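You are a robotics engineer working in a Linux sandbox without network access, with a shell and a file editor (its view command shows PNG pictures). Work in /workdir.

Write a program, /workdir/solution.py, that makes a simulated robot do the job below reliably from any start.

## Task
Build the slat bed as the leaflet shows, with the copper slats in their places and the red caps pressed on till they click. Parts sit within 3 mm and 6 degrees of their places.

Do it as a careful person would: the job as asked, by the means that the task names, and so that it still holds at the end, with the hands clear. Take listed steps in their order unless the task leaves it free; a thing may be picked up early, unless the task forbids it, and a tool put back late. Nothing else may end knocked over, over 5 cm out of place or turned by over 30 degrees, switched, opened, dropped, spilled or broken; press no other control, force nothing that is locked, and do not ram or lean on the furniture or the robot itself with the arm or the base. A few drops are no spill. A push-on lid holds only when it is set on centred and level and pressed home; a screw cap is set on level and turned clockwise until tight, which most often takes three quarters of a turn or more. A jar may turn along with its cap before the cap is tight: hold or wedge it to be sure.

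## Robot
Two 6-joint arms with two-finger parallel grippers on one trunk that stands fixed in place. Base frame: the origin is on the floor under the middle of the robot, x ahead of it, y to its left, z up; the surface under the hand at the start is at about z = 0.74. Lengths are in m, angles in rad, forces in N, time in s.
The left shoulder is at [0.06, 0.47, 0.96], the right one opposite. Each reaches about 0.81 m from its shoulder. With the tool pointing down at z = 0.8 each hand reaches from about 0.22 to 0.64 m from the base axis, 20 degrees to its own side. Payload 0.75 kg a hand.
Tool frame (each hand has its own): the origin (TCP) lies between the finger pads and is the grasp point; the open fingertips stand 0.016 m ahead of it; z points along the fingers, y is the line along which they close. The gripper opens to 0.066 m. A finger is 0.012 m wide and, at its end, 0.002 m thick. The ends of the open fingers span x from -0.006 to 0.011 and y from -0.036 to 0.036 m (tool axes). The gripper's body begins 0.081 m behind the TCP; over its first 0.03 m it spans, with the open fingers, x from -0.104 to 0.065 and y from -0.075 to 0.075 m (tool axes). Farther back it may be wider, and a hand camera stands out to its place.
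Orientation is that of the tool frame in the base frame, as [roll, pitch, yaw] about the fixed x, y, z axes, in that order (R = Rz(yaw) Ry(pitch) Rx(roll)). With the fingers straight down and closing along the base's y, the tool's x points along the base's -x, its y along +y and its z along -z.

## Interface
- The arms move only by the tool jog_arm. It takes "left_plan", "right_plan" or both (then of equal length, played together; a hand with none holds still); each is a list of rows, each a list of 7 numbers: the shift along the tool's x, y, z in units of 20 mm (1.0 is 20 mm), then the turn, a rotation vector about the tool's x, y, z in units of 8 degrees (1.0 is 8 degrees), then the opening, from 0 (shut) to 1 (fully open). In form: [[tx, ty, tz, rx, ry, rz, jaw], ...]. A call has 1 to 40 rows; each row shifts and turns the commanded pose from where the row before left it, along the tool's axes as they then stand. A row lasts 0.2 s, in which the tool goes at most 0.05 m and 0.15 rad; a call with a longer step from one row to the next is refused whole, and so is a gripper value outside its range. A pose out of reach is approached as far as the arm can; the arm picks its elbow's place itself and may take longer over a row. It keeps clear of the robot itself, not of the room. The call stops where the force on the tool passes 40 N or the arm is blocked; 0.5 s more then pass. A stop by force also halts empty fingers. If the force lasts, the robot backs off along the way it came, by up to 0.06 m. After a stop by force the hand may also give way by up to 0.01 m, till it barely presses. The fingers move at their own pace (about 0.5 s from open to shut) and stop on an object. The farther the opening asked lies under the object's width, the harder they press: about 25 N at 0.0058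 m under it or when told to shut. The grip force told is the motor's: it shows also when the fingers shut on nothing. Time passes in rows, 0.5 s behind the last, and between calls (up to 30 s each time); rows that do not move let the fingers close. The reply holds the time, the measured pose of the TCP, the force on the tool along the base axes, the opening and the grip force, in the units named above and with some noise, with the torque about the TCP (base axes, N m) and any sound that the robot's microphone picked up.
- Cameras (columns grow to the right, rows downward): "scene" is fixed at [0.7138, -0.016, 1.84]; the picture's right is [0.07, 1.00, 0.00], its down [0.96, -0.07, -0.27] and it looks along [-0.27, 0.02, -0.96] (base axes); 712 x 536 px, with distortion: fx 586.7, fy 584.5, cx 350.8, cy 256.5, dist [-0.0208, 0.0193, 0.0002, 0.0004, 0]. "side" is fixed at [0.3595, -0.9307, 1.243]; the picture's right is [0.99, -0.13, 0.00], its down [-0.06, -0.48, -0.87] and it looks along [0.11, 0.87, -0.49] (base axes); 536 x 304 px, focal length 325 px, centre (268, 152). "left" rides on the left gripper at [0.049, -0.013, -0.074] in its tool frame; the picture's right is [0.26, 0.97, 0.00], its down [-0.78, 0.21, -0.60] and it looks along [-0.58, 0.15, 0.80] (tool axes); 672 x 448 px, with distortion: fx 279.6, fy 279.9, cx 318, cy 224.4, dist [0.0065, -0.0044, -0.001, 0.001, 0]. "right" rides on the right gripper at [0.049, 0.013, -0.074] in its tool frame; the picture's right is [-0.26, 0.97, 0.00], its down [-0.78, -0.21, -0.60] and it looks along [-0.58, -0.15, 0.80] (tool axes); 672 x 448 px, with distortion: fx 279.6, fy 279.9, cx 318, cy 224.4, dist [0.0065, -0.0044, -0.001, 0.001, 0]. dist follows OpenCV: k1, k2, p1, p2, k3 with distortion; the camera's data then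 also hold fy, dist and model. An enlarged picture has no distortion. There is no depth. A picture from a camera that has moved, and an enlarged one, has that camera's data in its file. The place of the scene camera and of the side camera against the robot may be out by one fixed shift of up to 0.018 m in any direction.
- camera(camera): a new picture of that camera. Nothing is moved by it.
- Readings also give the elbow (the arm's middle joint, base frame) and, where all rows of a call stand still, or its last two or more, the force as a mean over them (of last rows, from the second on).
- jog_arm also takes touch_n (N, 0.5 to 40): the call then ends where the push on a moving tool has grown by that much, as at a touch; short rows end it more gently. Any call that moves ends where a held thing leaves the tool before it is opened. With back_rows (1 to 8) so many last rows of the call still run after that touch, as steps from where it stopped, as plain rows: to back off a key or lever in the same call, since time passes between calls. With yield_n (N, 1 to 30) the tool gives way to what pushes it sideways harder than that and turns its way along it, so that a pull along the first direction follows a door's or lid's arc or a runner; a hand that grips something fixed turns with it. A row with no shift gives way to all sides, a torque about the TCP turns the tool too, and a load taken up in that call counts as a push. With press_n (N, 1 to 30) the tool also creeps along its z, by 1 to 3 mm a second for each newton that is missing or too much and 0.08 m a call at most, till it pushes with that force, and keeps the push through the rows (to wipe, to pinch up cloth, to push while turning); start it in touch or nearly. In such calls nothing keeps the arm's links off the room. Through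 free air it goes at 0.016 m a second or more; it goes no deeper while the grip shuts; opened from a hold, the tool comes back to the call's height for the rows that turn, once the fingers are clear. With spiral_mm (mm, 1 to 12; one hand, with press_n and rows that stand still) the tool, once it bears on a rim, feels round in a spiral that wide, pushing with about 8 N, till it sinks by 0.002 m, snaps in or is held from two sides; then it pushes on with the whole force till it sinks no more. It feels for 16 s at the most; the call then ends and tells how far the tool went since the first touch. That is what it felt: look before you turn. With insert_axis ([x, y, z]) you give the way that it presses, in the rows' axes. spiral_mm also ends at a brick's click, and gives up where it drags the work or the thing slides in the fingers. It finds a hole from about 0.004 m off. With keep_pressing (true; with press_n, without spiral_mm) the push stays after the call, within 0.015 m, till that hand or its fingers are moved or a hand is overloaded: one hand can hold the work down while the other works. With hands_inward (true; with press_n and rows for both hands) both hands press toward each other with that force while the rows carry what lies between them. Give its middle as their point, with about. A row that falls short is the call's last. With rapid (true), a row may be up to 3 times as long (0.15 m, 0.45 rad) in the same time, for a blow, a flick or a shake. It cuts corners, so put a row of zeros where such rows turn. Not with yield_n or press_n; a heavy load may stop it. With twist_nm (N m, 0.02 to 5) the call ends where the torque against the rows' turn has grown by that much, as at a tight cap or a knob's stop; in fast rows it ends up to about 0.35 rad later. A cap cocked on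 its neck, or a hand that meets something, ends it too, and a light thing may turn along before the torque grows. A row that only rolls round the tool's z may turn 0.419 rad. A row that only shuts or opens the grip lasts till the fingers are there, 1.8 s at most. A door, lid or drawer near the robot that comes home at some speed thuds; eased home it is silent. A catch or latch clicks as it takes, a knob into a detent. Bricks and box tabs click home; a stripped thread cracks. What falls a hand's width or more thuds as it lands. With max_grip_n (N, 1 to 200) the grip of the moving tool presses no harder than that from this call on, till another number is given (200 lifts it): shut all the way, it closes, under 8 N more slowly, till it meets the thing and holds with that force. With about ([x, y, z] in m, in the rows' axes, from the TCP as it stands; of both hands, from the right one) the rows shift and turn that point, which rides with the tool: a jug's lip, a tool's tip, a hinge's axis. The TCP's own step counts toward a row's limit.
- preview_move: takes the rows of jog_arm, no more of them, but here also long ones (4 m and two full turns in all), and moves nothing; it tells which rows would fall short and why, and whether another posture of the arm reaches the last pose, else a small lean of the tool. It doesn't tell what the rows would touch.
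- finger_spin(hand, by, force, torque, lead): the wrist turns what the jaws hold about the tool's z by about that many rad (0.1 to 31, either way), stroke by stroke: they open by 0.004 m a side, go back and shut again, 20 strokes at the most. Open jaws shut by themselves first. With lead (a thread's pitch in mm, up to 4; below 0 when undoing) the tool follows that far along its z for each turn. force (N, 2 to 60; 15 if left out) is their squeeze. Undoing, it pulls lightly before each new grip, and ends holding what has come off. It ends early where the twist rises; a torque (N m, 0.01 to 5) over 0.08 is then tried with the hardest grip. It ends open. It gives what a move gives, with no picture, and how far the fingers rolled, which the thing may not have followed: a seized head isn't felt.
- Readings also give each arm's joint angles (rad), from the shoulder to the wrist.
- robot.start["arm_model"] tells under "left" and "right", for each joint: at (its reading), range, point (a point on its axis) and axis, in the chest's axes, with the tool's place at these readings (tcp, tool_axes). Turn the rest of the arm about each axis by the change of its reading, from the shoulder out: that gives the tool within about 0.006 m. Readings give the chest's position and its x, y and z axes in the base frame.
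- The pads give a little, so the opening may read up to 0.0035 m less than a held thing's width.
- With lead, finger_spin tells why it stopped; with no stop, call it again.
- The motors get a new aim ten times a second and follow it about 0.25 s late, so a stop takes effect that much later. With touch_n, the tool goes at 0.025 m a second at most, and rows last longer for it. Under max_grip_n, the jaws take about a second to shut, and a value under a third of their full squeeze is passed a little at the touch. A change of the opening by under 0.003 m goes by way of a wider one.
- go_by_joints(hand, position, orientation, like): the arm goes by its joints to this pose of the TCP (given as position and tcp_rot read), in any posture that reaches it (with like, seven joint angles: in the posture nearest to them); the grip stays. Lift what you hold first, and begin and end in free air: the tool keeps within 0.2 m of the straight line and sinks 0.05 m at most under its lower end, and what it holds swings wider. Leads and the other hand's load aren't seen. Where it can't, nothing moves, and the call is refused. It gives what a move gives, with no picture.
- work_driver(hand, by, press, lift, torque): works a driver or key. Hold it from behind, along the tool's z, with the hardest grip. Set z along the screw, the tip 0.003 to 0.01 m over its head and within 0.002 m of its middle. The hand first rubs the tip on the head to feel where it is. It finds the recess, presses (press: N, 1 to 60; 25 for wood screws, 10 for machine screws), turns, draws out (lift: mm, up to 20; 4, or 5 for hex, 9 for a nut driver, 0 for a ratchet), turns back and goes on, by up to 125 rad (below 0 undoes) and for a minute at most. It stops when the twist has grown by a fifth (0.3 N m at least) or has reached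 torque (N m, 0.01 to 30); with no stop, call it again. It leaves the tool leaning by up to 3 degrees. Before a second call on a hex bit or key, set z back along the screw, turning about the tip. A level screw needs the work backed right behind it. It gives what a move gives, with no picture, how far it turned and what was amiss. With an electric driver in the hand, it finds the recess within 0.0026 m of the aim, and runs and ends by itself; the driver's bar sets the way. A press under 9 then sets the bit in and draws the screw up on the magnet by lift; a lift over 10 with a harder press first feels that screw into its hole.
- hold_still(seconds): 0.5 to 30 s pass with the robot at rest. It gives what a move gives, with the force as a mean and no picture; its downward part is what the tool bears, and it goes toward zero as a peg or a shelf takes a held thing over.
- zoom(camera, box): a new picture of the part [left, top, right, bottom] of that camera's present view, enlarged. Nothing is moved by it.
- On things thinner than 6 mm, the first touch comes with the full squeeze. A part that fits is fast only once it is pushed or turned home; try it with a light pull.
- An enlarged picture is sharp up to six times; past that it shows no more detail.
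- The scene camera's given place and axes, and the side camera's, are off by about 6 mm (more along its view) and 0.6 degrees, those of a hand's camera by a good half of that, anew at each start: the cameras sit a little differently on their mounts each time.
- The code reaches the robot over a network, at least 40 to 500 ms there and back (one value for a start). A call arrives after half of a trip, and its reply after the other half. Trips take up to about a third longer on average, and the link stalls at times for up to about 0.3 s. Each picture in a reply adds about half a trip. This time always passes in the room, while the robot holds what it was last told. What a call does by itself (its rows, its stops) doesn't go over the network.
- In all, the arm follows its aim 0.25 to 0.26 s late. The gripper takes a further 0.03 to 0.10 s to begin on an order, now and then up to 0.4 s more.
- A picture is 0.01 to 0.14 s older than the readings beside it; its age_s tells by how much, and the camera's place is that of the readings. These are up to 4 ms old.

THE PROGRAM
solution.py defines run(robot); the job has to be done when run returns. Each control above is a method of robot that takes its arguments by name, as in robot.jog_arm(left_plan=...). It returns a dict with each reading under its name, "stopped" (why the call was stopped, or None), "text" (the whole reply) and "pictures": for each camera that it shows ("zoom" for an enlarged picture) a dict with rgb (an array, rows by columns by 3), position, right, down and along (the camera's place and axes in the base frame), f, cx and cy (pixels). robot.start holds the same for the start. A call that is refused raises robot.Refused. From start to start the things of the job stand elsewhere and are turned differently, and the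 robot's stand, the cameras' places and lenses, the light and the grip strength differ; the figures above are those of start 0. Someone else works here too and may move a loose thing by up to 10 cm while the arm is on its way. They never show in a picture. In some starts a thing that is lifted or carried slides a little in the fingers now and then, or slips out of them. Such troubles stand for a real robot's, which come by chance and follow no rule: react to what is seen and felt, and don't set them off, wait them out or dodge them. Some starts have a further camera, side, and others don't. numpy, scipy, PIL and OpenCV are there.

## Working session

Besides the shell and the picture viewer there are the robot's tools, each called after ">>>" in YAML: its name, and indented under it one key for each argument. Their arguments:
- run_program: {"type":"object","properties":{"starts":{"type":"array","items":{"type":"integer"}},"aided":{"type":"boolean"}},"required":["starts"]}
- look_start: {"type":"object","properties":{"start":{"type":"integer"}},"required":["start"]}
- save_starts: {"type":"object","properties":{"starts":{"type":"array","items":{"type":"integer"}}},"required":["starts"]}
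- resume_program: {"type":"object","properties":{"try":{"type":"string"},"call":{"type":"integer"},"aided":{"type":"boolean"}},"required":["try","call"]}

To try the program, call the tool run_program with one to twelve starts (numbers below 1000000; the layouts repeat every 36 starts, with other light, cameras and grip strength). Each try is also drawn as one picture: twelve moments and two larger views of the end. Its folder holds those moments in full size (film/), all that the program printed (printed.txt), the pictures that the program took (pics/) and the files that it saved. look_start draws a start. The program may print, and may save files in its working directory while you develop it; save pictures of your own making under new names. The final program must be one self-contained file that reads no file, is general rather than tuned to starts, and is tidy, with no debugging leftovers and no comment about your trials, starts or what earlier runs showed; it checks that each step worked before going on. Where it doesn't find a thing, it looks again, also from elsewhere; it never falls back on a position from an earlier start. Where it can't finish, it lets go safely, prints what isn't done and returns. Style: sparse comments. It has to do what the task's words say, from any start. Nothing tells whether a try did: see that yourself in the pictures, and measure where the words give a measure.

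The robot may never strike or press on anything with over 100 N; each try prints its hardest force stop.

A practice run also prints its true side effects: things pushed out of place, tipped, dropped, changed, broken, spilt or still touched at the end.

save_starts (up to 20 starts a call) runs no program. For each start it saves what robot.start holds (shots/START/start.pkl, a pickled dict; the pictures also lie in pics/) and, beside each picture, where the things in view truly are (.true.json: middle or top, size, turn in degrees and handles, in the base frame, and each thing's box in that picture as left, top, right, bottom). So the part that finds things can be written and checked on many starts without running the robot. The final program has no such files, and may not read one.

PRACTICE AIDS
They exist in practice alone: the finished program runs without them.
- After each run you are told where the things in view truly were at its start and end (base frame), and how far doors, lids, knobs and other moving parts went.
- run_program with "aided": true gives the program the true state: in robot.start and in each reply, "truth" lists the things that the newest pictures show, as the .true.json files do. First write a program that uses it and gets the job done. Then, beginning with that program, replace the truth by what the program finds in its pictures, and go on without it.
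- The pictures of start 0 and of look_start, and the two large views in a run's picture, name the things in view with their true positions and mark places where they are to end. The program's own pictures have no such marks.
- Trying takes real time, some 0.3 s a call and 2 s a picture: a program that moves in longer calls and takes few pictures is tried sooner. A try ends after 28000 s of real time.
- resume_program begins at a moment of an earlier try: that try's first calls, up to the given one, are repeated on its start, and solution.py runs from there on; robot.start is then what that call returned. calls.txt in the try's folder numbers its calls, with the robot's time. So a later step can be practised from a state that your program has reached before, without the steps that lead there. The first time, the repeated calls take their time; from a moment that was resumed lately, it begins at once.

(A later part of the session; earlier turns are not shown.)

```bash
cd /workdir; wc -l src/*; cat src/e_job.py
```

```text
   433 src/a_geometry.py
   433 src/b_vision.py
   302 src/c_arm.py
   184 src/d_cell.py
   865 src/e_job.py
  2217 total


# ---------------------------------------------------------------- the job

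# seat: pose in the frame; entry: height over the seat at which the part begins to go in;
# depth: how far it is lowered from there to see whether it does
Step = namedtuple("Step", "name kind seat entry depth")
# turn: the turn of the part, among those that leave it alike, in which the hand takes it
Leg = namedtuple("Leg", "arm turn end")


def seat(x, y, z, yaw=0.0):
    return flat(x * MM, y * MM, z * MM, yaw)


def leaflet():
    steel = [slot for slot in range(1, 11) if slot not in COPPER_SLOTS]
    slat_base = COMB_BASE + NOTCH_FLOOR
    steps = [Step("pan", PAN, seat(0, 0, FLOOR), 0, 0)]
    steps += [Step("comb", COMB, seat(0, y, COMB_BASE), (BLOCK_TOP - COMB_BASE) * MM, 0.015) for y in (COMB_Y, -COMB_Y)]
    steps += [Step(name, SLAT, seat(NOTCHES[slot - 1], 0, slat_base, np.pi / 2), (COMB_TOP - NOTCH_FLOOR) * MM, 0.012)
              for name, slots in (("copper slat", COPPER_SLOTS), ("steel slat", steel)) for slot in slots]
    steps += [Step("fence", FENCE, seat(0, y, BLOCK_TOP), (PIN_TOP - BLOCK_TOP) * MM, 0.009) for y in (PIN_Y, -PIN_Y)]
    steps += [Step("cap", CAP, seat(x, y, CAP_REST), (PIN_TOP - CAP_REST) * MM, 0.006)
              for x in (PIN_X, -PIN_X) for y in (PIN_Y, -PIN_Y)]
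    return steps


ROUGH = spread((5, 5, 0.3), (0.1, 0.1, 1.5))
ROCKED = spread(1.5, (0.8, 0.5, 0.5))
IN_HOLDER = spread((1.2, 0.5, 0.3), (0.5, 0.1, 0.25))
IN_PADS = spread((1.2, 0.25, 1.2), (0.4, 1.0, 0.25))
SLIP = spread((1.5, 0.05, 1.5), (0.1, 1.5, 0.05))
SETTLE = spread(1.5, (1.5, 0.7, 0.7))
TUMBLED = spread((5, 2, 2), (5, 1.5, 1.5))
EASY = 2.5                      # cost of a route that is neither steep nor far stretched


class Job(Cell):
    def __init__(self, robot):
        super().__init__(robot)
        self.todo = leaflet()
        self.frame = self.tray = self.rack = None
        self.edge = None
        self.tried = Counter()      # the grips used so far in the present step

    # ------------------------------------------------------------ finding things

    def add(self, name, shape, T, sigma, kind=None, parent=None):
        self.things.append(Thing(name, shape, Node(self.world, T, sigma, parent), kind))
        return self.things[-1]

    def parts(self, name):
        return [t for t in self.things if t.name.endswith(name)]

    def under(self, T):
        """The frame or trays over whose ground a pose lies."""
        return [t for t in self.things if t.kind is None and (abs((inv(t.T) @ T)[:2, 3]) < t.shape.high[:2]).all()]

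    def grounded(self, T):
        """The pose set down on the floor of a tray or on the table."""
        on_tray = any(t is not self.frame for t in self.under(T))
        return flat(T[0, 3], T[1, 3], TABLE + TRAY_FLOOR * MM * on_tray, yaw_of(T))

    def contents(self, holder):
        return [t for t in self.things if t.node.parent is holder.node]

    def places(self, thing, view):
        """Where an overview shows what may be the thing, on the table or a tray."""
        twins = [t for t in self.parts(thing.name) if t is not thing and t.T[2, 3] > TABLE - 0.01]
        old, eye = thing.T, view.node.T[:3, 3]
        for T in sorted(candidates(view, thing.name), key=lambda T: np.linalg.norm(T[:2, 3] - old[:2, 3]) > 0.15):
            ray = (raised(T, 0.012)[:3, 3] - eye) / (T[2, 3] + 0.012 - eye[2])
            if any(distance_to(*t.body, (eye + ray * (t.T[2, 3] + 0.01 - eye[2]))[None], 0.02) < 0.01 for t in twins):
                continue
            if thing.kind:
                T = self.grounded(T @ flat(0, 0, 0, yaw_of(self.tray.T) * (thing.kind is CAP)))
                body = [(thing.shape, raised(T, 0.002))]
                if not self.edge - 0.04 < T[0, 3] < self.bounds[0][1][0, 3] + 0.12 \
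                        or gap(body, [self.bounds[0], self.rack.body]) <= 0 \
                        or gap(body, [self.tray.body, self.frame.body], 0.3) >= 0.3:
                    continue
            elif any(t is not thing for t in self.under(T)):
                continue
            ahead = (self.frame.T[:3, 3] - T[:3, 3]) @ T[:3, 1] if thing is self.tray else old[:3, 0] @ T[:3, 0]
            yield T if ahead >= 0 else T @ flat(0, 0, 0, np.pi)

    def locate(self, thing, view, arm):
        """Tries the places where a thing has been and those an overview suggests, each with an enlarged picture."""
        old, parent = thing.node.local, thing.node.parent
        for T, holder in thing.homes + [(T, None) for T in self.places(thing, view)]:
            thing.node.reset(T, 2 * SETTLE if holder else ROUGH * (1, 1, 1, 1, 1, thing.kind is not CAP), holder)
            if holder is None:
                self.follow(thing, arm.camera if arm else self.scene)
            context = self.contents(thing) + [t for t in self.things if t.node is holder]
            close_up = self.shoot(arm, self.around(thing, 0.03))
            leeway = [] if thing.kind else [(thing.node, 3 * ROUGH)]
            if self.match(close_up, [thing] + context, leeway, 0.48 if thing.kind is PAN else 0.58) \
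                    or thing.kind is CAP and holder is None and self.identify(thing, [close_up], T, []):
                return True
        thing.node.reset(old, ROUGH, parent)
        return False

    def follow(self, thing, camera):
        """A place read off a picture shares that camera's error."""
        eye, at, S = camera.T[:3, 3], thing.T[:3, 3], camera.sensitivity()
        shift = S[:3] + np.cross(S[3:].T, at).T
        shift -= np.outer((at - eye) / (at - eye)[2], shift[2])
        shift -= np.outer(np.cross((0, 0, 1), at), S[5])
        G = np.eye(len(self.world.x))
        G[thing.node.slots] += np.linalg.solve(thing.node.axes(), np.vstack([shift, np.zeros((2, len(G))), S[5]]))
        self.world.cov = G @ self.world.cov @ G.T

    def overviews(self):
        """Pictures of the table: by the scene camera, then from above by each free hand."""
        for _ in range(2):
            self.park()
            yield self.shoot(), None
        for arm, side in itertools.product(self.arms, (0.08, 0.35)):
            target = np.array([self.edge + 0.2, side * arm.outward, TABLE])
            options = [q for q in arm.viewpoints(target, (0.42, 0.35), (70, 55), (0, -30, 30))
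                       if gap(arm.bodies(q), self.bounds) > 0.015]
            if options and not arm.held:
                self.travel(arm, options[0], opening=FULL_OPENING)
                yield self.shoot(arm), arm

    def find(self, *missing):
        for view, arm in self.overviews():
            missing = [thing for thing in missing if not self.locate(thing, view, arm)]
            if not missing:
                return
        raise Trouble(f"cannot find the {missing[0].name}")

    def survey(self):
        away = flat(0, 0, 0)
        for arm in self.arms:
            self.jump(arm, arm.rest)
        self.adrift = False
        self.edge = Chart(self.shoot(), 0).table_edge()
        self.frame = self.add("frame", FRAME, away, ROUGH)
        self.tray = self.add("tray", TRAY, away, ROUGH)
        self.rack = self.add("rack", RACK, away, ROUGH)
        for y in TRAY_COMBS:
            self.add("comb", COMB.shape, seat(0, y, HOLDER_FLOOR), IN_HOLDER, COMB, self.tray.node)
        for y in NOTCHES:
            self.add("slat", SLAT.shape, seat(0, y, HOLDER_FLOOR), IN_HOLDER, SLAT, self.rack.node)
        self.find(self.frame, self.tray, self.rack)
        self.bounds = [self.backdrop(self.frame.T[1, 3] - 0.34)]
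        self.tell_slats()
        self.find(*(self.add(kind.name, kind.shape, away, ROUGH, kind) for kind in (PAN, FENCE, FENCE)))
        self.close_bounds()

    def backdrop(self, y):
        return BACKDROP, flat(max(t.box()[:, 0].max() for t in self.things) + 0.04, y, TABLE)

    def close_bounds(self):
        """The first bound covers the leaflet behind the frame; beside it, parts may stand farther back."""
        sides = np.concatenate([thing.box()[:, 1] for thing in self.things])
        self.bounds[1:] = [self.backdrop(self.bounds[0][1][1, 3] - BACKDROP.high[1])]
        self.bounds += [(KERB, flat(0, y, TABLE)) for y in (sides.min() - 0.22, sides.max() + 0.22)]

    def find_caps(self):
        self.park()
        self.edge = Chart(self.shoot(), 0).table_edge()
        self.things = [t for t in self.things if t.kind is not CAP]
        self.find(*(self.add("cap", CAP.shape, flat(0, 0, 0), ROUGH, CAP) for _ in range(4)))
        self.close_bounds()

    def tell_slats(self):
        view = self.shoot(focus=self.around(self.rack))
        top = np.linspace((-0.055, 0, 0.039), (0.055, 0, 0.039), 40)

        def redness(slat):
            colour = view.colour(carry(slat.T, top))
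            return np.median(colour[:, 0] - colour[:, 2])

        for rank, slat in enumerate(sorted(self.parts("slat"), key=redness, reverse=True)):
            slat.name = "copper slat" if rank < len(COPPER_SLOTS) else "steel slat"

    def calibrate(self, arm):
        """Looks at known things from the postures in which the arm is least known."""
        supply = min((self.tray, self.rack), key=lambda t: np.linalg.norm(t.T[:3, 3] - arm.shoulder))
        middle = (self.frame.T[:3, 3] + supply.T[:3, 3]) / 2
        options = []
        for distances in ((0.24, 0.33), (0.42,), (0.5,), (0.6,)):
            if len(options) < 15:
                options += [(q, target) for target in (self.frame.T[:3, 3], middle)
                            for q in arm.viewpoints(target + (0, 0, 0.03), distances, (35, 55, 80), range(-60, 61, 30))
                            if gap(arm.bodies(q), self.bounds) > 0.015]

        def ignorance(option):
            now, arm.joints.q = arm.q, option[0]
            value = doubt(arm.tool, self.frame.node, carry(arm.T, [(0.15, 0, 0), (0, 0.15, 0), (-0.15, 0, 0)]))
            arm.joints.q = now
            return value

        prior, shots = self.world.save(), []
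        things = [self.frame, supply] + self.contents(supply) + self.parts("fence")
        for _ in range(min(6, len(options))):
            first = min(options, key=lambda o: strain(o[0]) + abs(o[0][3:]).max() / 3 + (o[1] is middle))
            q, _ = choice = max(options, key=ignorance) if shots else first
            options = [o for o in options if o is not choice]
            self.travel(arm, q)
            shots.append((arm.q, self.shoot(arm)))
            self.match(shots[-1][1], things if shots[1:] else things[:1])

        # A wrong first fit misleads all later ones, so each picture gets its turn to be the first.
        results = [self.replay(arm, prior, shots[i:] + shots[:i], things) for i in range(len(shots))]
        rating, best = max(results, key=lambda r: r[0], default=(0, prior))
        self.world.restore(best if rating > 0.55 else prior)
        arm.tool.fade(0, FLEX)
        if rating <= 0.55:
            raise Trouble(f"the {arm.side} camera does not make out the frame")

    def replay(self, arm, prior, shots, things):
        """How well pictures taken in earlier postures fit in this order, and the estimate they give."""
        now, ratings = arm.q, []
        self.world.restore(prior)
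        for arm.joints.q, view in shots:
            arm.tool.fade(0, FLEX)
            view.node.reset(pose(), JITTER, arm.camera)
            fit = self.fit_to(view, things if ratings else things[:1])
            ratings.append(self.rating(fit) - 0.002 * fit.z @ fit.z)
            if ratings[-1] > 0.5:
                fit.accept()
        arm.joints.q = now
        return np.mean(ratings), self.world.save()

    # ------------------------------------------------------------ planning

    def has_room(self, hold, opening, obstacles, room=1.5 * MM):
        hand = gripper(raised(hold.tool, hold.grip.spot.push / 2 * MM), opening)
        return lowest(hand) > TABLE + 1.5 * MM and gap(hand[1:], obstacles, 0.008) >= 0.008 \
            and gap(hand[:1], obstacles, 0.002) >= room

    def route(self, part, goal, start=None, limit=np.inf):
        """The legs that take a part to a pose: one, or two with a handover. No goal: just a handover."""
        kind, obstacles = part.kind, self.bodies(part) + self.bounds
        holder = next((arm for arm in self.arms if arm.held is part and start is None), None)
        starts, ends, verdicts = {}, {}, {}
        for arm in self.arms:
            choice = grips(kind)
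            if arm is holder:
                choice = [Grip(inv(part.T) @ arm.T, arm.grip.spot)]
                starts[arm] = [Hold(0, choice[0], part.T, arm.T, arm.q)]
                verdicts[id(starts[arm][0])] = True
            else:
                starts[arm] = [] if holder else holds(arm, kind, righted(part.T) if start is None else start, choice)
            choice = [grip for grip in choice if grip.proper or goal is not None and goal[2, 2] < 0.5]
            if goal is None:
                ends[arm] = [Hold(grip.cost, grip, None, None, arm.rest) for grip in choice]
            else:
                ends[arm] = holds(arm, kind, goal, choice)

        def free(hold, opening):
            if id(hold) not in verdicts:
                verdicts[id(hold)] = hold.tool is None or self.has_room(hold, opening, obstacles)
            return verdicts[id(hold)]

        options = [(a.cost + b.cost + 0.08 * abs(a.q - b.q).max(), arm, a, arm, b) for arm in self.arms
                   for a in starts[arm] for b in ends[arm] if a.grip is b.grip and goal is not None]
        if kind is not CAP:
            options += [(a.cost + b.cost + 2.5, arm, a, self.other(arm), b)
                        for arm in self.arms for a in starts[arm] for b in ends[self.other(arm)]]
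        tries, shunned = itertools.count(), Counter({key: count - 1 for key, count in self.tried.items()})
        options.sort(key=lambda o: o[0] + shunned[o[1], o[2].grip] + shunned[o[3], o[4].grip])
        for cost, giver, first, taker, last in options:
            if cost > limit or not (free(first, first.grip.wide) and free(last, last.grip.width + kind.slack * MM)):
                continue
            taken = inv(part.T) @ first.at
            if giver is taker:
                return [Leg(giver, taken, last)]
            for turn in (0, 1):
                if grips_agree(first.grip, last.grip, turn) and next(tries) < 60:
                    if meeting := self.meeting(giver, first, taker, last, turn):
                        return [Leg(giver, taken, meeting), Leg(taker, flat(0, 0, 0, np.pi * turn), last)]
        return None

    def meeting(self, giver, first, taker, last, turn):
        """How the giver holds a part out so that the taker can reach its grip."""
        options, tilt = [], pose(R=rot_x(-first.grip.spot.roll / 2))
        for x, y, yaw in itertools.product((0.32, 0.39), (-0.08, 0, 0.08), np.radians(range(0, 360, 30))):
            pair = []
< truncated lines 291-592 >
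...oose, choice = best(EASY if step.kind is CAP else np.inf if self.part else 2 * MAKESHIFT)
        if choice is None:
            if step.kind is CAP:
                self.relay(loose, goal)
            elif legs := self.route(loose[0], None):
                self.fetch(loose[0], legs)
            elif leaning := [slat for slat in self.parts("slat") if 0.3 < slat.T[2, 2] < 0.97]:
                self.stand_up(leaning[0])
            _, choice = best()
        if choice is None:
            raise Trouble(f"no way to take a {step.name} to its place")
        return choice

    def fit(self, step):
        part = next((t for t in self.parts(step.name) if t.seat is None and self.sits(t, step)), None)
        if part is None:
            part, legs = self.choose(step)
            goal = inv(self.frame.T) @ legs[-1].end.at
            arm = self.fetch(part, legs)
            self.insert(arm, step, goal)
            self.move(arm, self.rise(arm))
            self.move(arm, [], FULL_OPENING)
            self.verify(arm, part, step)
        if step.kind is CAP:
            self.fasten(part, step)
        part.seat, self.part = step.seat, None

    # ------------------------------------------------------------ the frame

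    def reach_cost(self, centres, yaws, reach):
        """How awkward the remaining steps are with the frame at each of these places."""
        lengthwise = np.c_[np.cos(yaws), np.sin(yaws)]
        crosswise = lengthwise[:, ::-1] * (-1, 1)
        total = 0
        for step in self.todo:
            supply = np.mean([t.T[:3, 3] for t in self.parts(step.name) if t.seat is None], axis=0)
            home = min(self.arms, key=lambda a: np.linalg.norm(a.shoulder - supply))
            spot = centres + step.seat[0, 3] * lengthwise + step.seat[1, 3] * crosswise
            axis = crosswise if step.kind is SLAT else lengthwise
            costs = []
            for arm in self.arms:
                way = spot - arm.shoulder[:2]
                distance = np.linalg.norm(way, axis=1)
                along = distance if step.kind is CAP else abs((way * axis).sum(1))
                spare = reach ** 2 - distance ** 2 + along ** 2
                gain = {"cap": 0.1, "pan": 0.125}.get(step.name, 0.16)
                stretch = np.maximum(0, along - np.sqrt(np.maximum(spare, 0))) / gain
                costs.append(np.where((spare < 0) | (stretch > 1), 30 + 100 * distance, stretch ** 2)
                             + 0.35 * (arm is not home))
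            total = total + np.minimum(*costs)
        return total

    def frame_goal(self):
        """The place for the frame that best trades reach against the way there."""
        here = self.frame.T
        moves = corners(np.arange(-0.2, 0.021, 0.01), np.arange(-0.08, 0.081, 0.01), np.radians(range(-30, 31, 10)))
        moves[abs(moves) < 1e-9] = 0
        centres, yaws = here[:2, 3] + moves[:, :2], yaw_of(here) + moves[:, 2]
        fixed = [t for t in self.things if t.kind is not CAP and self.frame.node not in t.node.lineage()]
        points = np.vstack([carry(t.T, t.shape.skin[::3])[:, :2] for t in fixed])
        points = points[np.linalg.norm(points - here[:2, 3], axis=1) < 0.4]

        def room(move):
            local = (points - here[:2, 3] - move[:2]) @ rot_z(yaw_of(here) + move[2])[:2, :2]
            return (abs(local) - FRAME.high[:2]).max(1).min()

        near_side = centres[:, 0] - np.c_[abs(np.cos(yaws)), abs(np.sin(yaws))] @ FRAME.high[:2]
        effort = 1.5 * moves.any(1) + 10 * np.linalg.norm(moves[:, :2], axis=1) + 5 * abs(moves[:, 2])
        overhang = 30 * np.maximum(0, self.edge - near_side) + 100 * (centres[:, 0] < self.edge + 0.06)
        cost = self.reach_cost(centres, yaws, 0.585) + effort + overhang
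        needed = min(0.015, room(np.zeros(3)) - 2 * MM)
        best = next(i for i in np.argsort(cost) if all(room(moves[i] * share) >= needed for share in (1, 0.66, 0.33)))
        return flat(*centres[best], TABLE, yaws[best]) if moves[best].any() else None

    def sliding_grips(self, goal):
        """Grips on the frame's walls, for both hands if they can, that pull it straight to the goal."""
        here, obstacles = self.frame.T, self.bodies(self.frame, *self.contents(self.frame)) + self.bounds
        pull = (goal - here)[:3, 3] + (-1e-3, 0, 0)
        pull /= np.linalg.norm(pull)
        options = {arm: [] for arm in self.arms}
        for arm, (kind, yaw) in itertools.product(self.arms, ((LONG_WALL, 0), (END_WALL, np.pi / 2))):
            for hold in holds(arm, kind, here @ flat(0, 0, 0, yaw), grips(kind)):
                last = goal @ inv(here) @ hold.tool
                q = arm.solve(last, 0.06)
                above = arm.solve(arm.lookout(hold.tool))
                if q is not None and above is not None and hold.tool[:3, 3] @ pull > here[:3, 3] @ pull - 0.05 \
                        and self.has_room(hold, hold.grip.wide, self.bodies() + self.bounds) \
                        and gap(gripper(last, 0.03), obstacles, 0.008) >= 0.008:
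                    lever = hold.tool[:3, 3] - here[:3, 3]
                    options[arm].append((0.5 * (hold.cost + strain(q)) - 5 * lever @ pull, np.cross(pull, lever)[2],
                                         arm, hold, (above, hold.q, q)))
        teams = [(a[0] + b[0] + ((a[1] + b[1]) / 0.07) ** 2 + (0.15 / (abs(a[1] - b[1]) + 0.02)) ** 2, (a, b))
                 for a, b in itertools.product(*options.values())]
        teams += [(a[0] + (a[1] / 0.03) ** 2 + 12, (a,)) for arm in self.arms for a in options[arm]]
        for _, team in sorted(teams, key=lambda t: t[0]):
            if len(team) == 1 or all(gap(self.arms[0].bodies(a, 0.04), self.arms[1].bodies(b, 0.04)) >= 0.02
                                     for a, b in itertools.product(team[0][-1], team[1][-1])):
                return [(arm, inv(here) @ hold.at, hold.grip) for _, _, arm, hold, _ in team]
        raise Trouble("the frame is out of reach")

    def slide(self, goal):
        team = self.sliding_grips(goal)
        hands, goal = [arm for arm, *_ in team], inv(self.frame.T) @ goal
        for arm, turn, grip in team:
            self.poise(arm, self.frame, turn @ grip.T)
            arm.busy = True
        for arm, turn, grip in team:
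            self.grasp(arm, self.frame, turn, grip)
        goal, targets = self.frame.T @ goal, {arm: arm.T for arm in hands}
        for _ in range(14):
            here = self.frame.T
            left = untwist(inv(here) @ goal)
            size = max(np.linalg.norm(left[:3]), abs(left[5]) * 0.2)
            if size < 0.006 or any(arm.miss(targets[arm], [PAD])[0] > 0.035 for arm in hands):
                break
            shift = here @ twist(left * min(1, 0.025 / size)) @ inv(here)
            before = np.mean([arm.T[:3, 3] for arm in hands], axis=0)
            self.send({arm: arm.lead([arm.need(between(T, shift @ T, share)) for share in eased(5)])
                       for arm, T in targets.items()})
            targets = {arm: shift @ T for arm, T in targets.items()}
            moved = np.mean([arm.T[:3, 3] for arm in hands], axis=0) - before
            self.frame.node.reset(flat(*(here[:2, 3] + moved[:2]), TABLE, yaw_of(here)), ROUGH)
            self.follow(self.frame, self.scene)
            if not self.match(self.shoot(focus=self.around(self.frame)), [self.frame]):
                break
        self.send({arm: list(np.linspace(arm.aim, arm.q - trail(arm.q).mean(0), 4)[1:]) for arm in hands})
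        for arm, _, grip in team:
            self.move(arm, [], grip.wide)
        for arm in hands:
            self.move(arm, self.rise(arm))
            arm.busy = False
        self.frame.node.loosen(ROCKED)
        for camera in [None] + hands:
            self.match(self.shoot(camera, None if camera else self.around(self.frame)), [self.frame])

    def place_frame(self):
        """Slides the frame to where every place in it can be reached, if it is not there."""
        for _ in range(3):
            goal = self.frame_goal()
            if goal is None:
                return
            swept = [(SWEEP, between(self.frame.T, goal, share)) for share in (0, 0.5, 1, 1.1)]
            for cap in self.parts("cap"):
                if cap.seat is None and gap([cap.body], swept) < 0.02:
                    self.move_cap(cap, sorted(self.free_spots(swept), key=nearness(cap.T))[:40])
            self.slide(goal)

    # ------------------------------------------------------------ the whole

    def hunt(self, part):
        """Makes sure of a part that may have fallen: where it was last, then back along the way it came."""
        guesses = [(part.node.local, part.node.parent)] + part.homes
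        if part.kind is CAP:
            part.node.reset(min(self.places(part, self.shoot()), key=nearness(part.T), default=part.T), ROUGH)
        last, (home, holder) = part.T, (part.homes or guesses)[0]
        way = ((holder.T @ home if holder else home) - last)[:3, 3] * (1, 1, 0)
        for share in np.linspace(0, 1, 1 + round(np.linalg.norm(way) / 0.05))[:5]:
            spot = pose(share * way) @ last
            part.node.reset(spot, ROUGH)
            focus = self.around(part, 0.06)
            views = [self.shoot(focus=focus)]
            for arm in sorted(self.arms, key=lambda a: np.linalg.norm(a.shoulder - spot[:3, 3])):
                self.watch(arm, part, np.eye(3)[2], (40, 55, 70))
            views += [self.shoot(arm, focus) for arm in self.arms]
            views = [view for view in views if (abs(view.pixel(spot[:3, 3]) / view.size - 0.5) < 0.45).all()]
            if views and self.identify(part, views, spot, guesses):
                return True
            self.park()
        part.node.reset(last, ROUGH)
        return False

    def identify(self, part, views, last, guesses):
        """Fits the guesses, and what a search adds to them, to all views, and keeps the best."""
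        guesses = [(T, SETTLE if holder else TUMBLED, holder) for T, holder in guesses]
        part.node.reset(flat(0, 0, 0), ROUGH)
        near = [t for t in self.things if distance_to(*t.body, last[None, :3, 3], 0.1) < 0.1]
        for view in views if near else []:
            self.match(view, sorted(near, key=lambda t: t.kind is not None)[:6])
        if part.kind is CAP:
            spot = min((T for view in views for T in self.places(part, view)), key=nearness(last), default=last)
            guesses = [guess for guess in guesses if guess[2]]
            guesses += [(T, spread((4, 4, 1), 0.1), None) for T in (spot, spot @ ON_HEAD)]
            guesses += [(spot @ flat(0, 0, 0, yaw) @ ON_SIDE, spread((1, 4, 4), (8, 0.1, 0)), None)
                        for yaw in np.radians(range(0, 360, 24))]
        else:
            for view in views:
                view.explain(self.bodies() + (view.arms or self.arm_bodies()))
            guesses += [(T, TUMBLED, None) for T in tumbles(part.shape, last, views)]
        before, results = self.world.save(), []
        for T, sigma, holder in guesses:
            self.world.restore(before)
            part.node.reset(T, sigma, holder)
            for view in views:
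                self.match(view, [part], least=0.3)
            fits = [self.fit_to(view, [part]) for view in views]
            rating = np.average([self.rating(fit) for fit in fits], weights=[fit.count[part] + 1 for fit in fits])
            rating += 0.03 * bool(holder) + 0.03 * (part.T[2, 2] > 0.99)
            if not holder and overlap(part.body, self.bodies(part)) > 0.1:
                rating = 0
            results.append((rating, T, holder, self.world.save()))
        rating, part.node.nominal, part.node.parent, best = max(results, key=lambda r: r[0])
        self.world.restore(best)
        return rating > part.shape.usual - 0.12

    def recover(self):
        """Frees the hands after a step went wrong, and makes sure of the frame and the part in question."""
        for arm in self.arms:
            arm.busy = False
            if arm.lost:
                arm.held.node.reset(self.grounded(arm.held.T), ROUGH)
                arm.held = None
        for arm in self.arms:
            if not arm.held and arm.asked < FULL_OPENING:
                self.move(arm, [], min(FULL_OPENING, max(arm.asked, arm.opening + 0.007)))
        self.park()
        part = None if any(arm.held for arm in self.arms) else self.part
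        holders = [node for _, node in part.homes] + [part.node.parent] if part else []
        for thing in [self.frame] + [t for t in (self.tray, self.rack) if t.node in holders]:
            view = self.shoot(focus=self.around(thing))
            if not self.match(view, [thing] + self.contents(thing), [(thing.node, ROUGH)]):
                self.find(thing)
        if part and not self.hunt(part):
            self.find(part)
        self.close_bounds()

    def attempt(self, action, *args):
        troubles, self.tried = [], Counter()
        while len(troubles) < 7:
            try:
                if troubles:
                    self.recover()
                return action(*args)
            except FAULTS as trouble:
                troubles.append(trouble)
        raise troubles[-1]

    def order_caps(self):
        """The pins nearest to the caps come last: till then they can serve to pass a cap on."""
        supply = np.mean([cap.T[:3, 3] for cap in self.parts("cap")], axis=0)
        home = min((arm.shoulder for arm in self.arms), key=lambda at: np.linalg.norm(at - supply))
        self.todo[-4:] = sorted(self.todo[-4:], key=lambda s: -np.linalg.norm((self.frame.T @ s.seat)[:3, 3] - home))

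    def build(self):
        self.survey()
        for arm in self.arms:
            self.attempt(self.calibrate, arm)
        self.attempt(self.find_caps)
        self.attempt(self.place_frame)
        self.order_caps()
        while self.todo:
            self.attempt(self.fit, self.todo[0])
            self.todo.pop(0)
        self.attempt(self.park)

    def let_go(self):
        """Puts what is still held back where it came from, and takes the hands away."""
        for arm in self.arms:
            arm.busy = False
            with contextlib.suppress(*FAULTS):
                if arm.held:
                    part, (T, holder) = arm.held, arm.held.homes[0]
                    legs = self.route(part, holder.T @ T if holder else T) or self.route(part, self.grounded(part.T))
                    if legs:
                        self.set_down(self.fetch(part, legs), legs[-1].end.at)
        for arm in self.arms:
            with contextlib.suppress(*FAULTS):
                if arm.held:
                    self.release(arm)
        with contextlib.suppress(*FAULTS):
            self.park()


def run(robot):
    job = Job(robot)
    try:
        job.build()
    except (*FAULTS, robot.Refused) as trouble:
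        job.let_go()
        print(f"Stopped: {trouble}. Not in place: {', '.join(step.name for step in job.todo) or 'nothing'}.")
    else:
        print("The slat bed is built.")
```

```bash
cd /workdir; sed -n 285,595p src/e_job.py
```

```text
                at = flat(x, y, CRUISE + 0.01, yaw) @ tilt @ flat(0, 0, 0, np.pi * k)
                tool = at @ hold.grip.T
                q = arm.solve(tool, 0.08)
                if q is None or arm.solve(backed(tool, 0.09), 0.02) is None:
                    break
                pair.append(Hold(strain(q) + 0.1 * abs(q - hold.q).max(), hold.grip, at, tool, q))
            else:
                options.append(pair)
        for a, b in sorted(options, key=lambda pair: pair[0].cost + pair[1].cost)[:6]:
            apart = gap(giver.bodies(a.q, a.grip.wide, False), taker.bodies(b.q, 0.03, False), 0.015)
            if a.cost + b.cost < 2 and apart >= 0.015:
                return a
        return None

    def free_spots(self, keep_clear=()):
        """Places on the table or the trays where a cap can stand with room for the fingers."""
        ring = np.array(circle(0, 0, 0.003, 0.028, 12) + circle(0, 0, 0.003, 0.014, 6) + [(0, 0, 0.003)])
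        outer = np.array(circle(0, 0, 0.03, 0.04, 16))
        span = np.vstack([self.tray.box(), self.rack.box()])
        bodies = self.bodies() + self.bounds + list(keep_clear)
        for x in np.arange(self.edge + 0.03, span[:, 0].max(), 0.02):
            for y in np.arange(span[:, 1].min(), span[:, 1].max(), 0.02):
                T = self.grounded(flat(x, y, TABLE))
                points = carry(T, np.vstack([ring, outer]))
                if all(distance_to(*body, points, 0.002) >= 0.002 for body in bodies):
                    yield T

    # ------------------------------------------------------------ taking and putting

    def neighbours(self, part):
        holder = next((t for t in self.things if t.node is part.node.parent), None)
        if holder is None:
            return []
        near = [t for t in self.contents(holder) if t is not part and gap([t.body], [part.body], 0.04) < 0.04]
        return [holder] + near

    def poise(self, arm, thing, grip):
        """Looks at a thing from above the grip."""
        self.travel(arm, arm.need(arm.lookout(thing.T @ grip)), opening=FULL_OPENING)
        giver = self.other(arm)
        if giver.held is thing:
            node, sigma = giver.pads, SLIP
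        else:
            upright = abs(thing.T[2, :3])
            shift = (1, 0.5, 0.2) if thing.node.parent else 1.5 - 1.3 * upright
            node, sigma = thing.node, spread(shift, 0.1 + 0.2 * upright)
        node.loosen(sigma)
        if not self.match(self.shoot(arm), [thing] + self.neighbours(thing), [(node, 4 * sigma)]):
            raise Trouble(f"the {thing.name} is not where it was")

    def grasp(self, arm, thing, turn, grip):
        tool, spot, up = thing.T @ turn @ grip.T, grip.spot, rot_x(grip.spot.roll)[:, 2]
        depth = ((thing.shape.box @ up).max() - spot.tip * MM + 0.005) / -(grip.T[:3, 2] @ up)
        self.move(arm, arm.line(backed(tool, depth), raised(tool, -spot.push * MM)), grip.wide)
        if max(arm.miss(tool, [PAD])) > 5 * MM:
            raise Trouble(f"the fingers do not get down to the {thing.name}")
        self.move(arm, [], 0)
        if not max(0.8 * MM, grip.width - 3.5 * MM) < arm.opening < grip.width + 2.5 * MM:
            raise Trouble(f"the fingers missed the {thing.name}")

    def take(self, arm, part, turn, grip):
        giver = self.other(arm)
        self.poise(arm, part, turn @ grip.T)
        if giver.held is not part:
            part.homes = [(part.node.local, part.node.parent)]
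        self.grasp(arm, part, turn, grip)
        slide = untwist(inv(part.T @ turn @ grip.T) @ arm.T) * (1, 0, 1, 0, 1, 0)
        arm.pads.reset(pose(PAD), IN_PADS if grip.proper else 2 * IN_PADS, arm.tool)
        part.node.reset(inv(grip.T @ twist(slide) @ pose(PAD)), spread(0, 0), arm.pads)
        arm.held, arm.grip, part.clicked = part, grip, False
        if giver.held is part:
            giver.held = None
            self.move(giver, [], giver.grip.wide)
            self.move(giver, giver.line(backed(giver.T, 0.08)))

    def fetch(self, part, legs):
        """Takes a part and hands it on if need be. Returns the hand that then has it."""
        self.part = part
        self.tried.update((leg.arm, leg.end.grip) for leg in legs)
        for arm, turn, end in legs:
            if arm.held is not part:
                self.take(arm, part, turn, end.grip)
            if arm is not legs[-1].arm:
                self.travel(arm, end.q)
        return arm

    def release(self, arm, holder=None):
        part, arm.held = arm.held, None
        part.node.reset(part.T if holder is None else inv(holder.T) @ part.T, SETTLE, holder)
        self.move(arm, [], arm.grip.width + part.kind.slack * MM)

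    def watch(self, watcher, part, normal, elevations=(18, 28, 40)):
        """Posts a free hand where its camera has a good view of one side of a part."""
        worker = self.other(watcher)
        busy, marks = worker.bodies(), carry(part.T, part.shape.skin[::max(1, len(part.shape.skin) // 40)])
        target, solid = marks.mean(0), worker.bodies(loaded=False) + self.bodies(part)

        def merit(q):
            own = watcher.bodies(q, FULL_OPENING)
            camera = own[0][1] @ watcher.camera.local
            local, sight = carry(inv(camera), marks), target - camera[:3, 3]
            in_view = (abs(local[:, :2]) < local[:, 2:] * (1.0, 0.7)).all(1)
            seen = in_view & ~hidden(camera[:3, 3], marks, solid + own[:1])
            distance = np.linalg.norm(sight)
            return seen.mean() * (0.3 + abs(sight @ normal) / distance) / np.sqrt(distance)

        options = watcher.viewpoints(target, (0.27, 0.35, 0.45), elevations, (-75, -50, -25, 0, 25, 50))
        ranked = sorted([(merit(q) - 0.3 * strain(q), q) for q in options] + [(1.35 * merit(watcher.q), None)],
                        key=lambda o: -o[0])
        for _, q in ranked:
            if q is None:
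                return self.move(watcher, [], FULL_OPENING) if watcher.asked < FULL_OPENING else None
            if gap(watcher.bodies(q, FULL_OPENING), busy + self.bounds, 0.04) >= 0.04 \
                    and not self.crowded(watcher, watcher.swing(watcher.q, q)):
                return self.travel(watcher, q, opening=FULL_OPENING)

    def inspect(self, arm, part):
        """Measures a part against the frame, with as many cameras as it takes."""
        context = [self.frame] + [t for t in self.contents(self.frame) if t.kind in (COMB, FENCE) and t is not part]
        focus, seen = self.around(part, 0.045 if part.kind is CAP else 0.025), 0
        node, sigma = (arm.pads, SLIP) if arm.held else (part.node, SETTLE)
        node.loosen(sigma)
        for camera, box in ((self.other(arm), focus), (arm, None), (None, focus)):
            seen += self.match(self.shoot(camera, box), [part] + context, [(node, 2.5 * sigma), (node, 6 * sigma)])
            if seen > 1 and doubt(part.node, self.frame.node, part.box()) < 0.45 * MM:
                break
        if not seen:
            raise Trouble(f"lost sight of the {part.name}")

    def offsets(self, part, goal):
        """How far the lower corners of a part lie from a pose in the frame: along, across and over it."""
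        ends = part.shape.box[::2] * (part.kind is not CAP, part.kind is PAN, 0)
        return carry(inv(goal) @ inv(self.frame.T) @ part.T, ends) - ends

    def sits(self, part, step):
        """Whether a part lies in a step's seat. Nothing guides the pan, so its middle is held to a closer limit."""
        offsets = min((self.offsets(part, step.seat @ flat(0, 0, 0, yaw)) for yaw in (0, np.pi)), key=np.linalg.norm)
        centred = step.kind is not PAN or np.linalg.norm(offsets.mean(0)) < (1.4 + 0.15 * sum(self.tried.values())) * MM
        return centred and abs(offsets).max() < 2.5 * MM and all(arm.held is not part for arm in self.arms)

    def insert(self, arm, step, goal):
        """Lowers the held part into its seat; where it catches, lifts it and aims off by what it missed."""
        part, aim = arm.held, np.zeros(6)

        def tool_at(height):
            return self.frame.T @ raised(goal @ twist(aim), height) @ inv(part.T) @ arm.T

        hover, engaged = step.entry + 0.014, max(0, step.entry - step.depth)
        over = tool_at(max(hover, CRUISE - (self.frame.T @ goal)[2, 3]))
        self.travel(arm, arm.need(arm.drawn_in(over)), [tool_at(hover)])
        self.watch(self.other(arm), part, part.T[:3, 1])
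        part.homes.append((goal, self.frame.node))
        for tries in range(8):
            self.inspect(arm, part)
            way = [tool_at(step.entry + 0.004), tool_at(engaged)]
            if tries and step.kind is CAP:      # rubbed round on its pin, a cap finds the way on
                way += [pose(point) @ way[1] for point in circle(0, 0, 0, 3 * MM, 8)] + [tool_at(-3 * MM)]
            self.move(arm, arm.line(*way))
            self.inspect(arm, part)
            offsets, miss = self.offsets(part, goal), untwist(inv(self.frame.T @ goal) @ part.T)
            if offsets[:, 2].max() < engaged + max(0.002, step.depth / 2) \
                    and abs(offsets[:, :2]).max() < (3 if step.entry else 1.6) * MM:
                home = raised(arm.T, -offsets[:, 2].mean() - 1.5 * MM)
                if step.entry:
                    self.move(arm, arm.line(home))
                if arm.miss(home, [PAD])[1] < 6 * MM or step.kind is CAP:
                    return self.release(arm, self.frame.node)
            miss[0] -= np.clip(miss[4] / np.radians(2), -1, 1) * MM
            aim = np.clip(aim - miss * (0.6, 0.6, 0, 0, 0, 0.5), -spread(4, 1), spread(4, 1))
            self.move(arm, arm.line(raised(arm.T, 0.01), tool_at(hover)))
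        raise Trouble(f"the {part.name} does not go in")

    def set_down(self, arm, T):
        part = arm.held
        tool = T @ inv(part.T) @ arm.T
        over = arm.drawn_in(raised(tool, CRUISE - T[2, 3]))
        self.travel(arm, arm.need(over), [raised(tool, 0.01), raised(tool, -2 * MM)])
        if arm.miss(tool, [PAD])[1] > 7 * MM:
            raise Trouble(f"the {part.name} does not get down to the table")
        self.release(arm)
        part.node.reset(self.grounded(part.T) if T[2, 2] > 0.5 else T, ROUGH / 2)

    def stand_up(self, slat):
        """Pinches the end of a slat that leans on its neighbour, which brings it upright over its foot."""
        foot = flat(*slat.T[:3, 3], yaw_of(slat.T))
        aside = 0.01 * (slat.T[:3, 2] @ foot[:3, 1]) * foot[:3, 1]
        play, obstacles = 2 * np.linalg.norm(aside), self.bodies() + self.bounds
        options = [(hold.cost - room / MM, arm, hold) for arm in self.arms
                   for hold in holds(arm, SLAT_END, pose(aside) @ foot, grips(SLAT_END))
                   for room in (1.5 * MM, 0, -1.5 * MM) if self.has_room(hold, hold.grip.wide + play, obstacles, room)]
        if not options:
            raise Trouble("a fallen slat is out of reach")
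        _, arm, hold = min(options, key=lambda o: o[0])
        grip = inv(slat.T) @ hold.tool
        self.poise(arm, slat, grip)
        tool = slat.T @ grip
        self.move(arm, arm.line(backed(tool, 0.045), tool), hold.grip.wide + play)
        for share in (0.5, 1):
            self.move(arm, arm.line(pose(-share * aside) @ tool), hold.grip.wide + (1 - share) * play)
        self.move(arm, [], 0)
        self.move(arm, [], hold.grip.wide)
        slat.node.reset(foot, SETTLE)
        self.part = slat
        self.recover()

    def move_cap(self, cap, spots):
        """Stands a cap on one of the spots, or else lays it there, at best so that a hand can stand it up next."""
        lying = [(T, T @ flat(0, 0, 0, yaw) @ ON_SIDE) for T in spots[::3] for yaw in np.radians(range(0, 360, 30))]
        handy = (side for T, side in lying if cap.T[2, 2] > -0.8 and self.route(cap, T, side))
        for T in itertools.chain(spots, handy, (side for _, side in lying)):
            if legs := self.route(cap, T):
                return self.set_down(self.fetch(cap, legs), legs[0].end.at)
        raise Trouble("no place to stand a cap")

    def fallen(self, cap):
        return next((not arm.grip.proper for arm in self.arms if arm.held is cap), cap.T[2, 2] < 0.8)

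    def stand_cap(self, cap):
        self.part, handy = cap, flat(0.42, np.copysign(0.28, cap.T[1, 3]), TABLE)
        for _ in range(4):
            self.recover()
            if not self.fallen(cap):
                return
            self.move_cap(cap, sorted(self.free_spots(), key=nearness(handy))[:120:3])
        raise Trouble("a cap does not stand up")

    def relay(self, caps, goal):
        """Stands one of the caps on the table, or on a free pin, from where a hand can take it to the goal."""
        def remoteness(spot):
            return max(np.linalg.norm(arm.shoulder - spot[0][:3, 3]) for arm in self.arms) + 0.06 * bool(spot[1])

        spots = sorted(((T, None) for T in self.free_spots()), key=remoteness)[:30]
        spots += [(self.frame.T @ step.seat, step) for step in self.todo[1:]
                  if not any(self.sits(cap, step) for cap in self.parts("cap"))]
        for cap, (T, step) in itertools.product(caps, sorted(spots, key=remoteness)):
            if self.route(cap, goal, T, EASY) and (legs := self.route(cap, T)):
                arm, at = self.fetch(cap, legs), legs[0].end.at
                self.insert(arm, step, inv(self.frame.T) @ at) if step else self.set_down(arm, at)
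                return True
        return False

    def thumb(self, cap, top):
        """An arm and a pose in which its shut fingertips rest on a cap's top."""
        options = []
        for arm, heading, lean in itertools.product(self.arms, range(0, 360, 20), (0, 10, 20, 30, 40, 48)):
            R = pointing(np.radians(heading), np.radians(lean))
            tool = pose(top - R @ (0.009 if lean else 0.0035, 0, 0.0165), R)
            q = arm.solve(tool, 0.03)
            if q is not None and arm.solve(arm.lookout(tool)) is not None:
                options.append((strain(q) + (lean / 30) ** 2 + 0.3 * abs(q - arm.q).max(), arm, tool))
        for _, arm, tool in sorted(options, key=lambda o: o[0]):
            if gap(gripper(raised(tool, 0.003), 0), self.bodies(cap) + self.bounds, 0.005) >= 0.005:
                return arm, tool
        raise Trouble("a cap is out of reach")

    def press(self, cap, step):
        """Pushes a cap down with the shut fingertips, harder and harder until it has clicked."""
        arm, tool = self.thumb(cap, carry(self.frame.T @ step.seat, (0, 0, (CAP_TOP - 0.5) * MM)))
        self.travel(arm, arm.need(arm.lookout(tool)), opening=0)
        self.move(arm, arm.line(raised(tool, 0.015), tool))
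        easy, drift = arm.aim, np.zeros(3)
        for force in (8, 14, 19, 23, 27, 31):
            J = joint_axes(arm.q, pose(-links(arm.q)[2][:3, 3]))
            drift = drift + 0.7 * (arm.T - tool)[:3, 3] * (1, 1, 0)
            aim = easy - GIVE * J[2] * force - np.linalg.solve(J, np.r_[drift, 0, 0, 0])
            self.send({arm: list(np.linspace(arm.aim, aim, 4)[1:])})
            if cap.clicked and force > 15 or arm.miss(tool, [PAD])[0] > 0.008:
                break
        self.send({arm: list(np.linspace(arm.aim, easy, 4)[1:])})
        self.move(arm, arm.line(raised(tool, 0.02), arm.lookout(tool)))
        self.move(arm, [], FULL_OPENING)
        return arm

    def fasten(self, cap, step):
        self.part = cap
        for _ in range(3):
            arm = self.press(cap, step)
            cap.node.loosen(spread((0.5, 0.5, 2), (1, 1, 0)))
            self.verify(arm, cap, step)
            if cap.clicked:
                return
        if self.offsets(cap, step.seat)[0, 2] > -0.7 * MM:
            raise Trouble("a cap does not click")

    def verify(self, arm, part, step):
        self.inspect(arm, part)
        if not self.sits(part, step):
            raise Trouble(f"the {part.name} does not sit right")

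    def choose(self, step):
        """A loose part for a step and its route. If none has a good one, a part is first passed on."""
        def best(limit=np.inf):
            loose = [arm.held for arm in self.arms if arm.held] or [
                t for t in self.parts(step.name) if t.seat is None and not (t.kind is CAP and t.clicked)]
            loose.sort(key=lambda t: (t is not self.part, nearness(goal)(t.T)))
            return loose, next(((t, legs) for t in loose if (legs := self.route(t, goal, limit=limit))), None)

        for cap in filter(self.fallen, self.parts("cap") if step.kind is CAP else []):
            self.stand_cap(cap)
        goal = self.frame.T @ step.seat
        loose, choice = best(EASY if step.kind is CAP else np.inf if self.part else 2 * MAKESHIFT)
        if choice is None:
            if step.kind is CAP:
                self.relay(loose, goal)
            elif legs := self.route(loose[0], None):
                self.fetch(loose[0], legs)
            elif leaning := [slat for slat in self.parts("slat") if 0.3 < slat.T[2, 2] < 0.97]:
                self.stand_up(leaning[0])
            _, choice = best()
        if choice is None:
            raise Trouble(f"no way to take a {step.name} to its place")
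```

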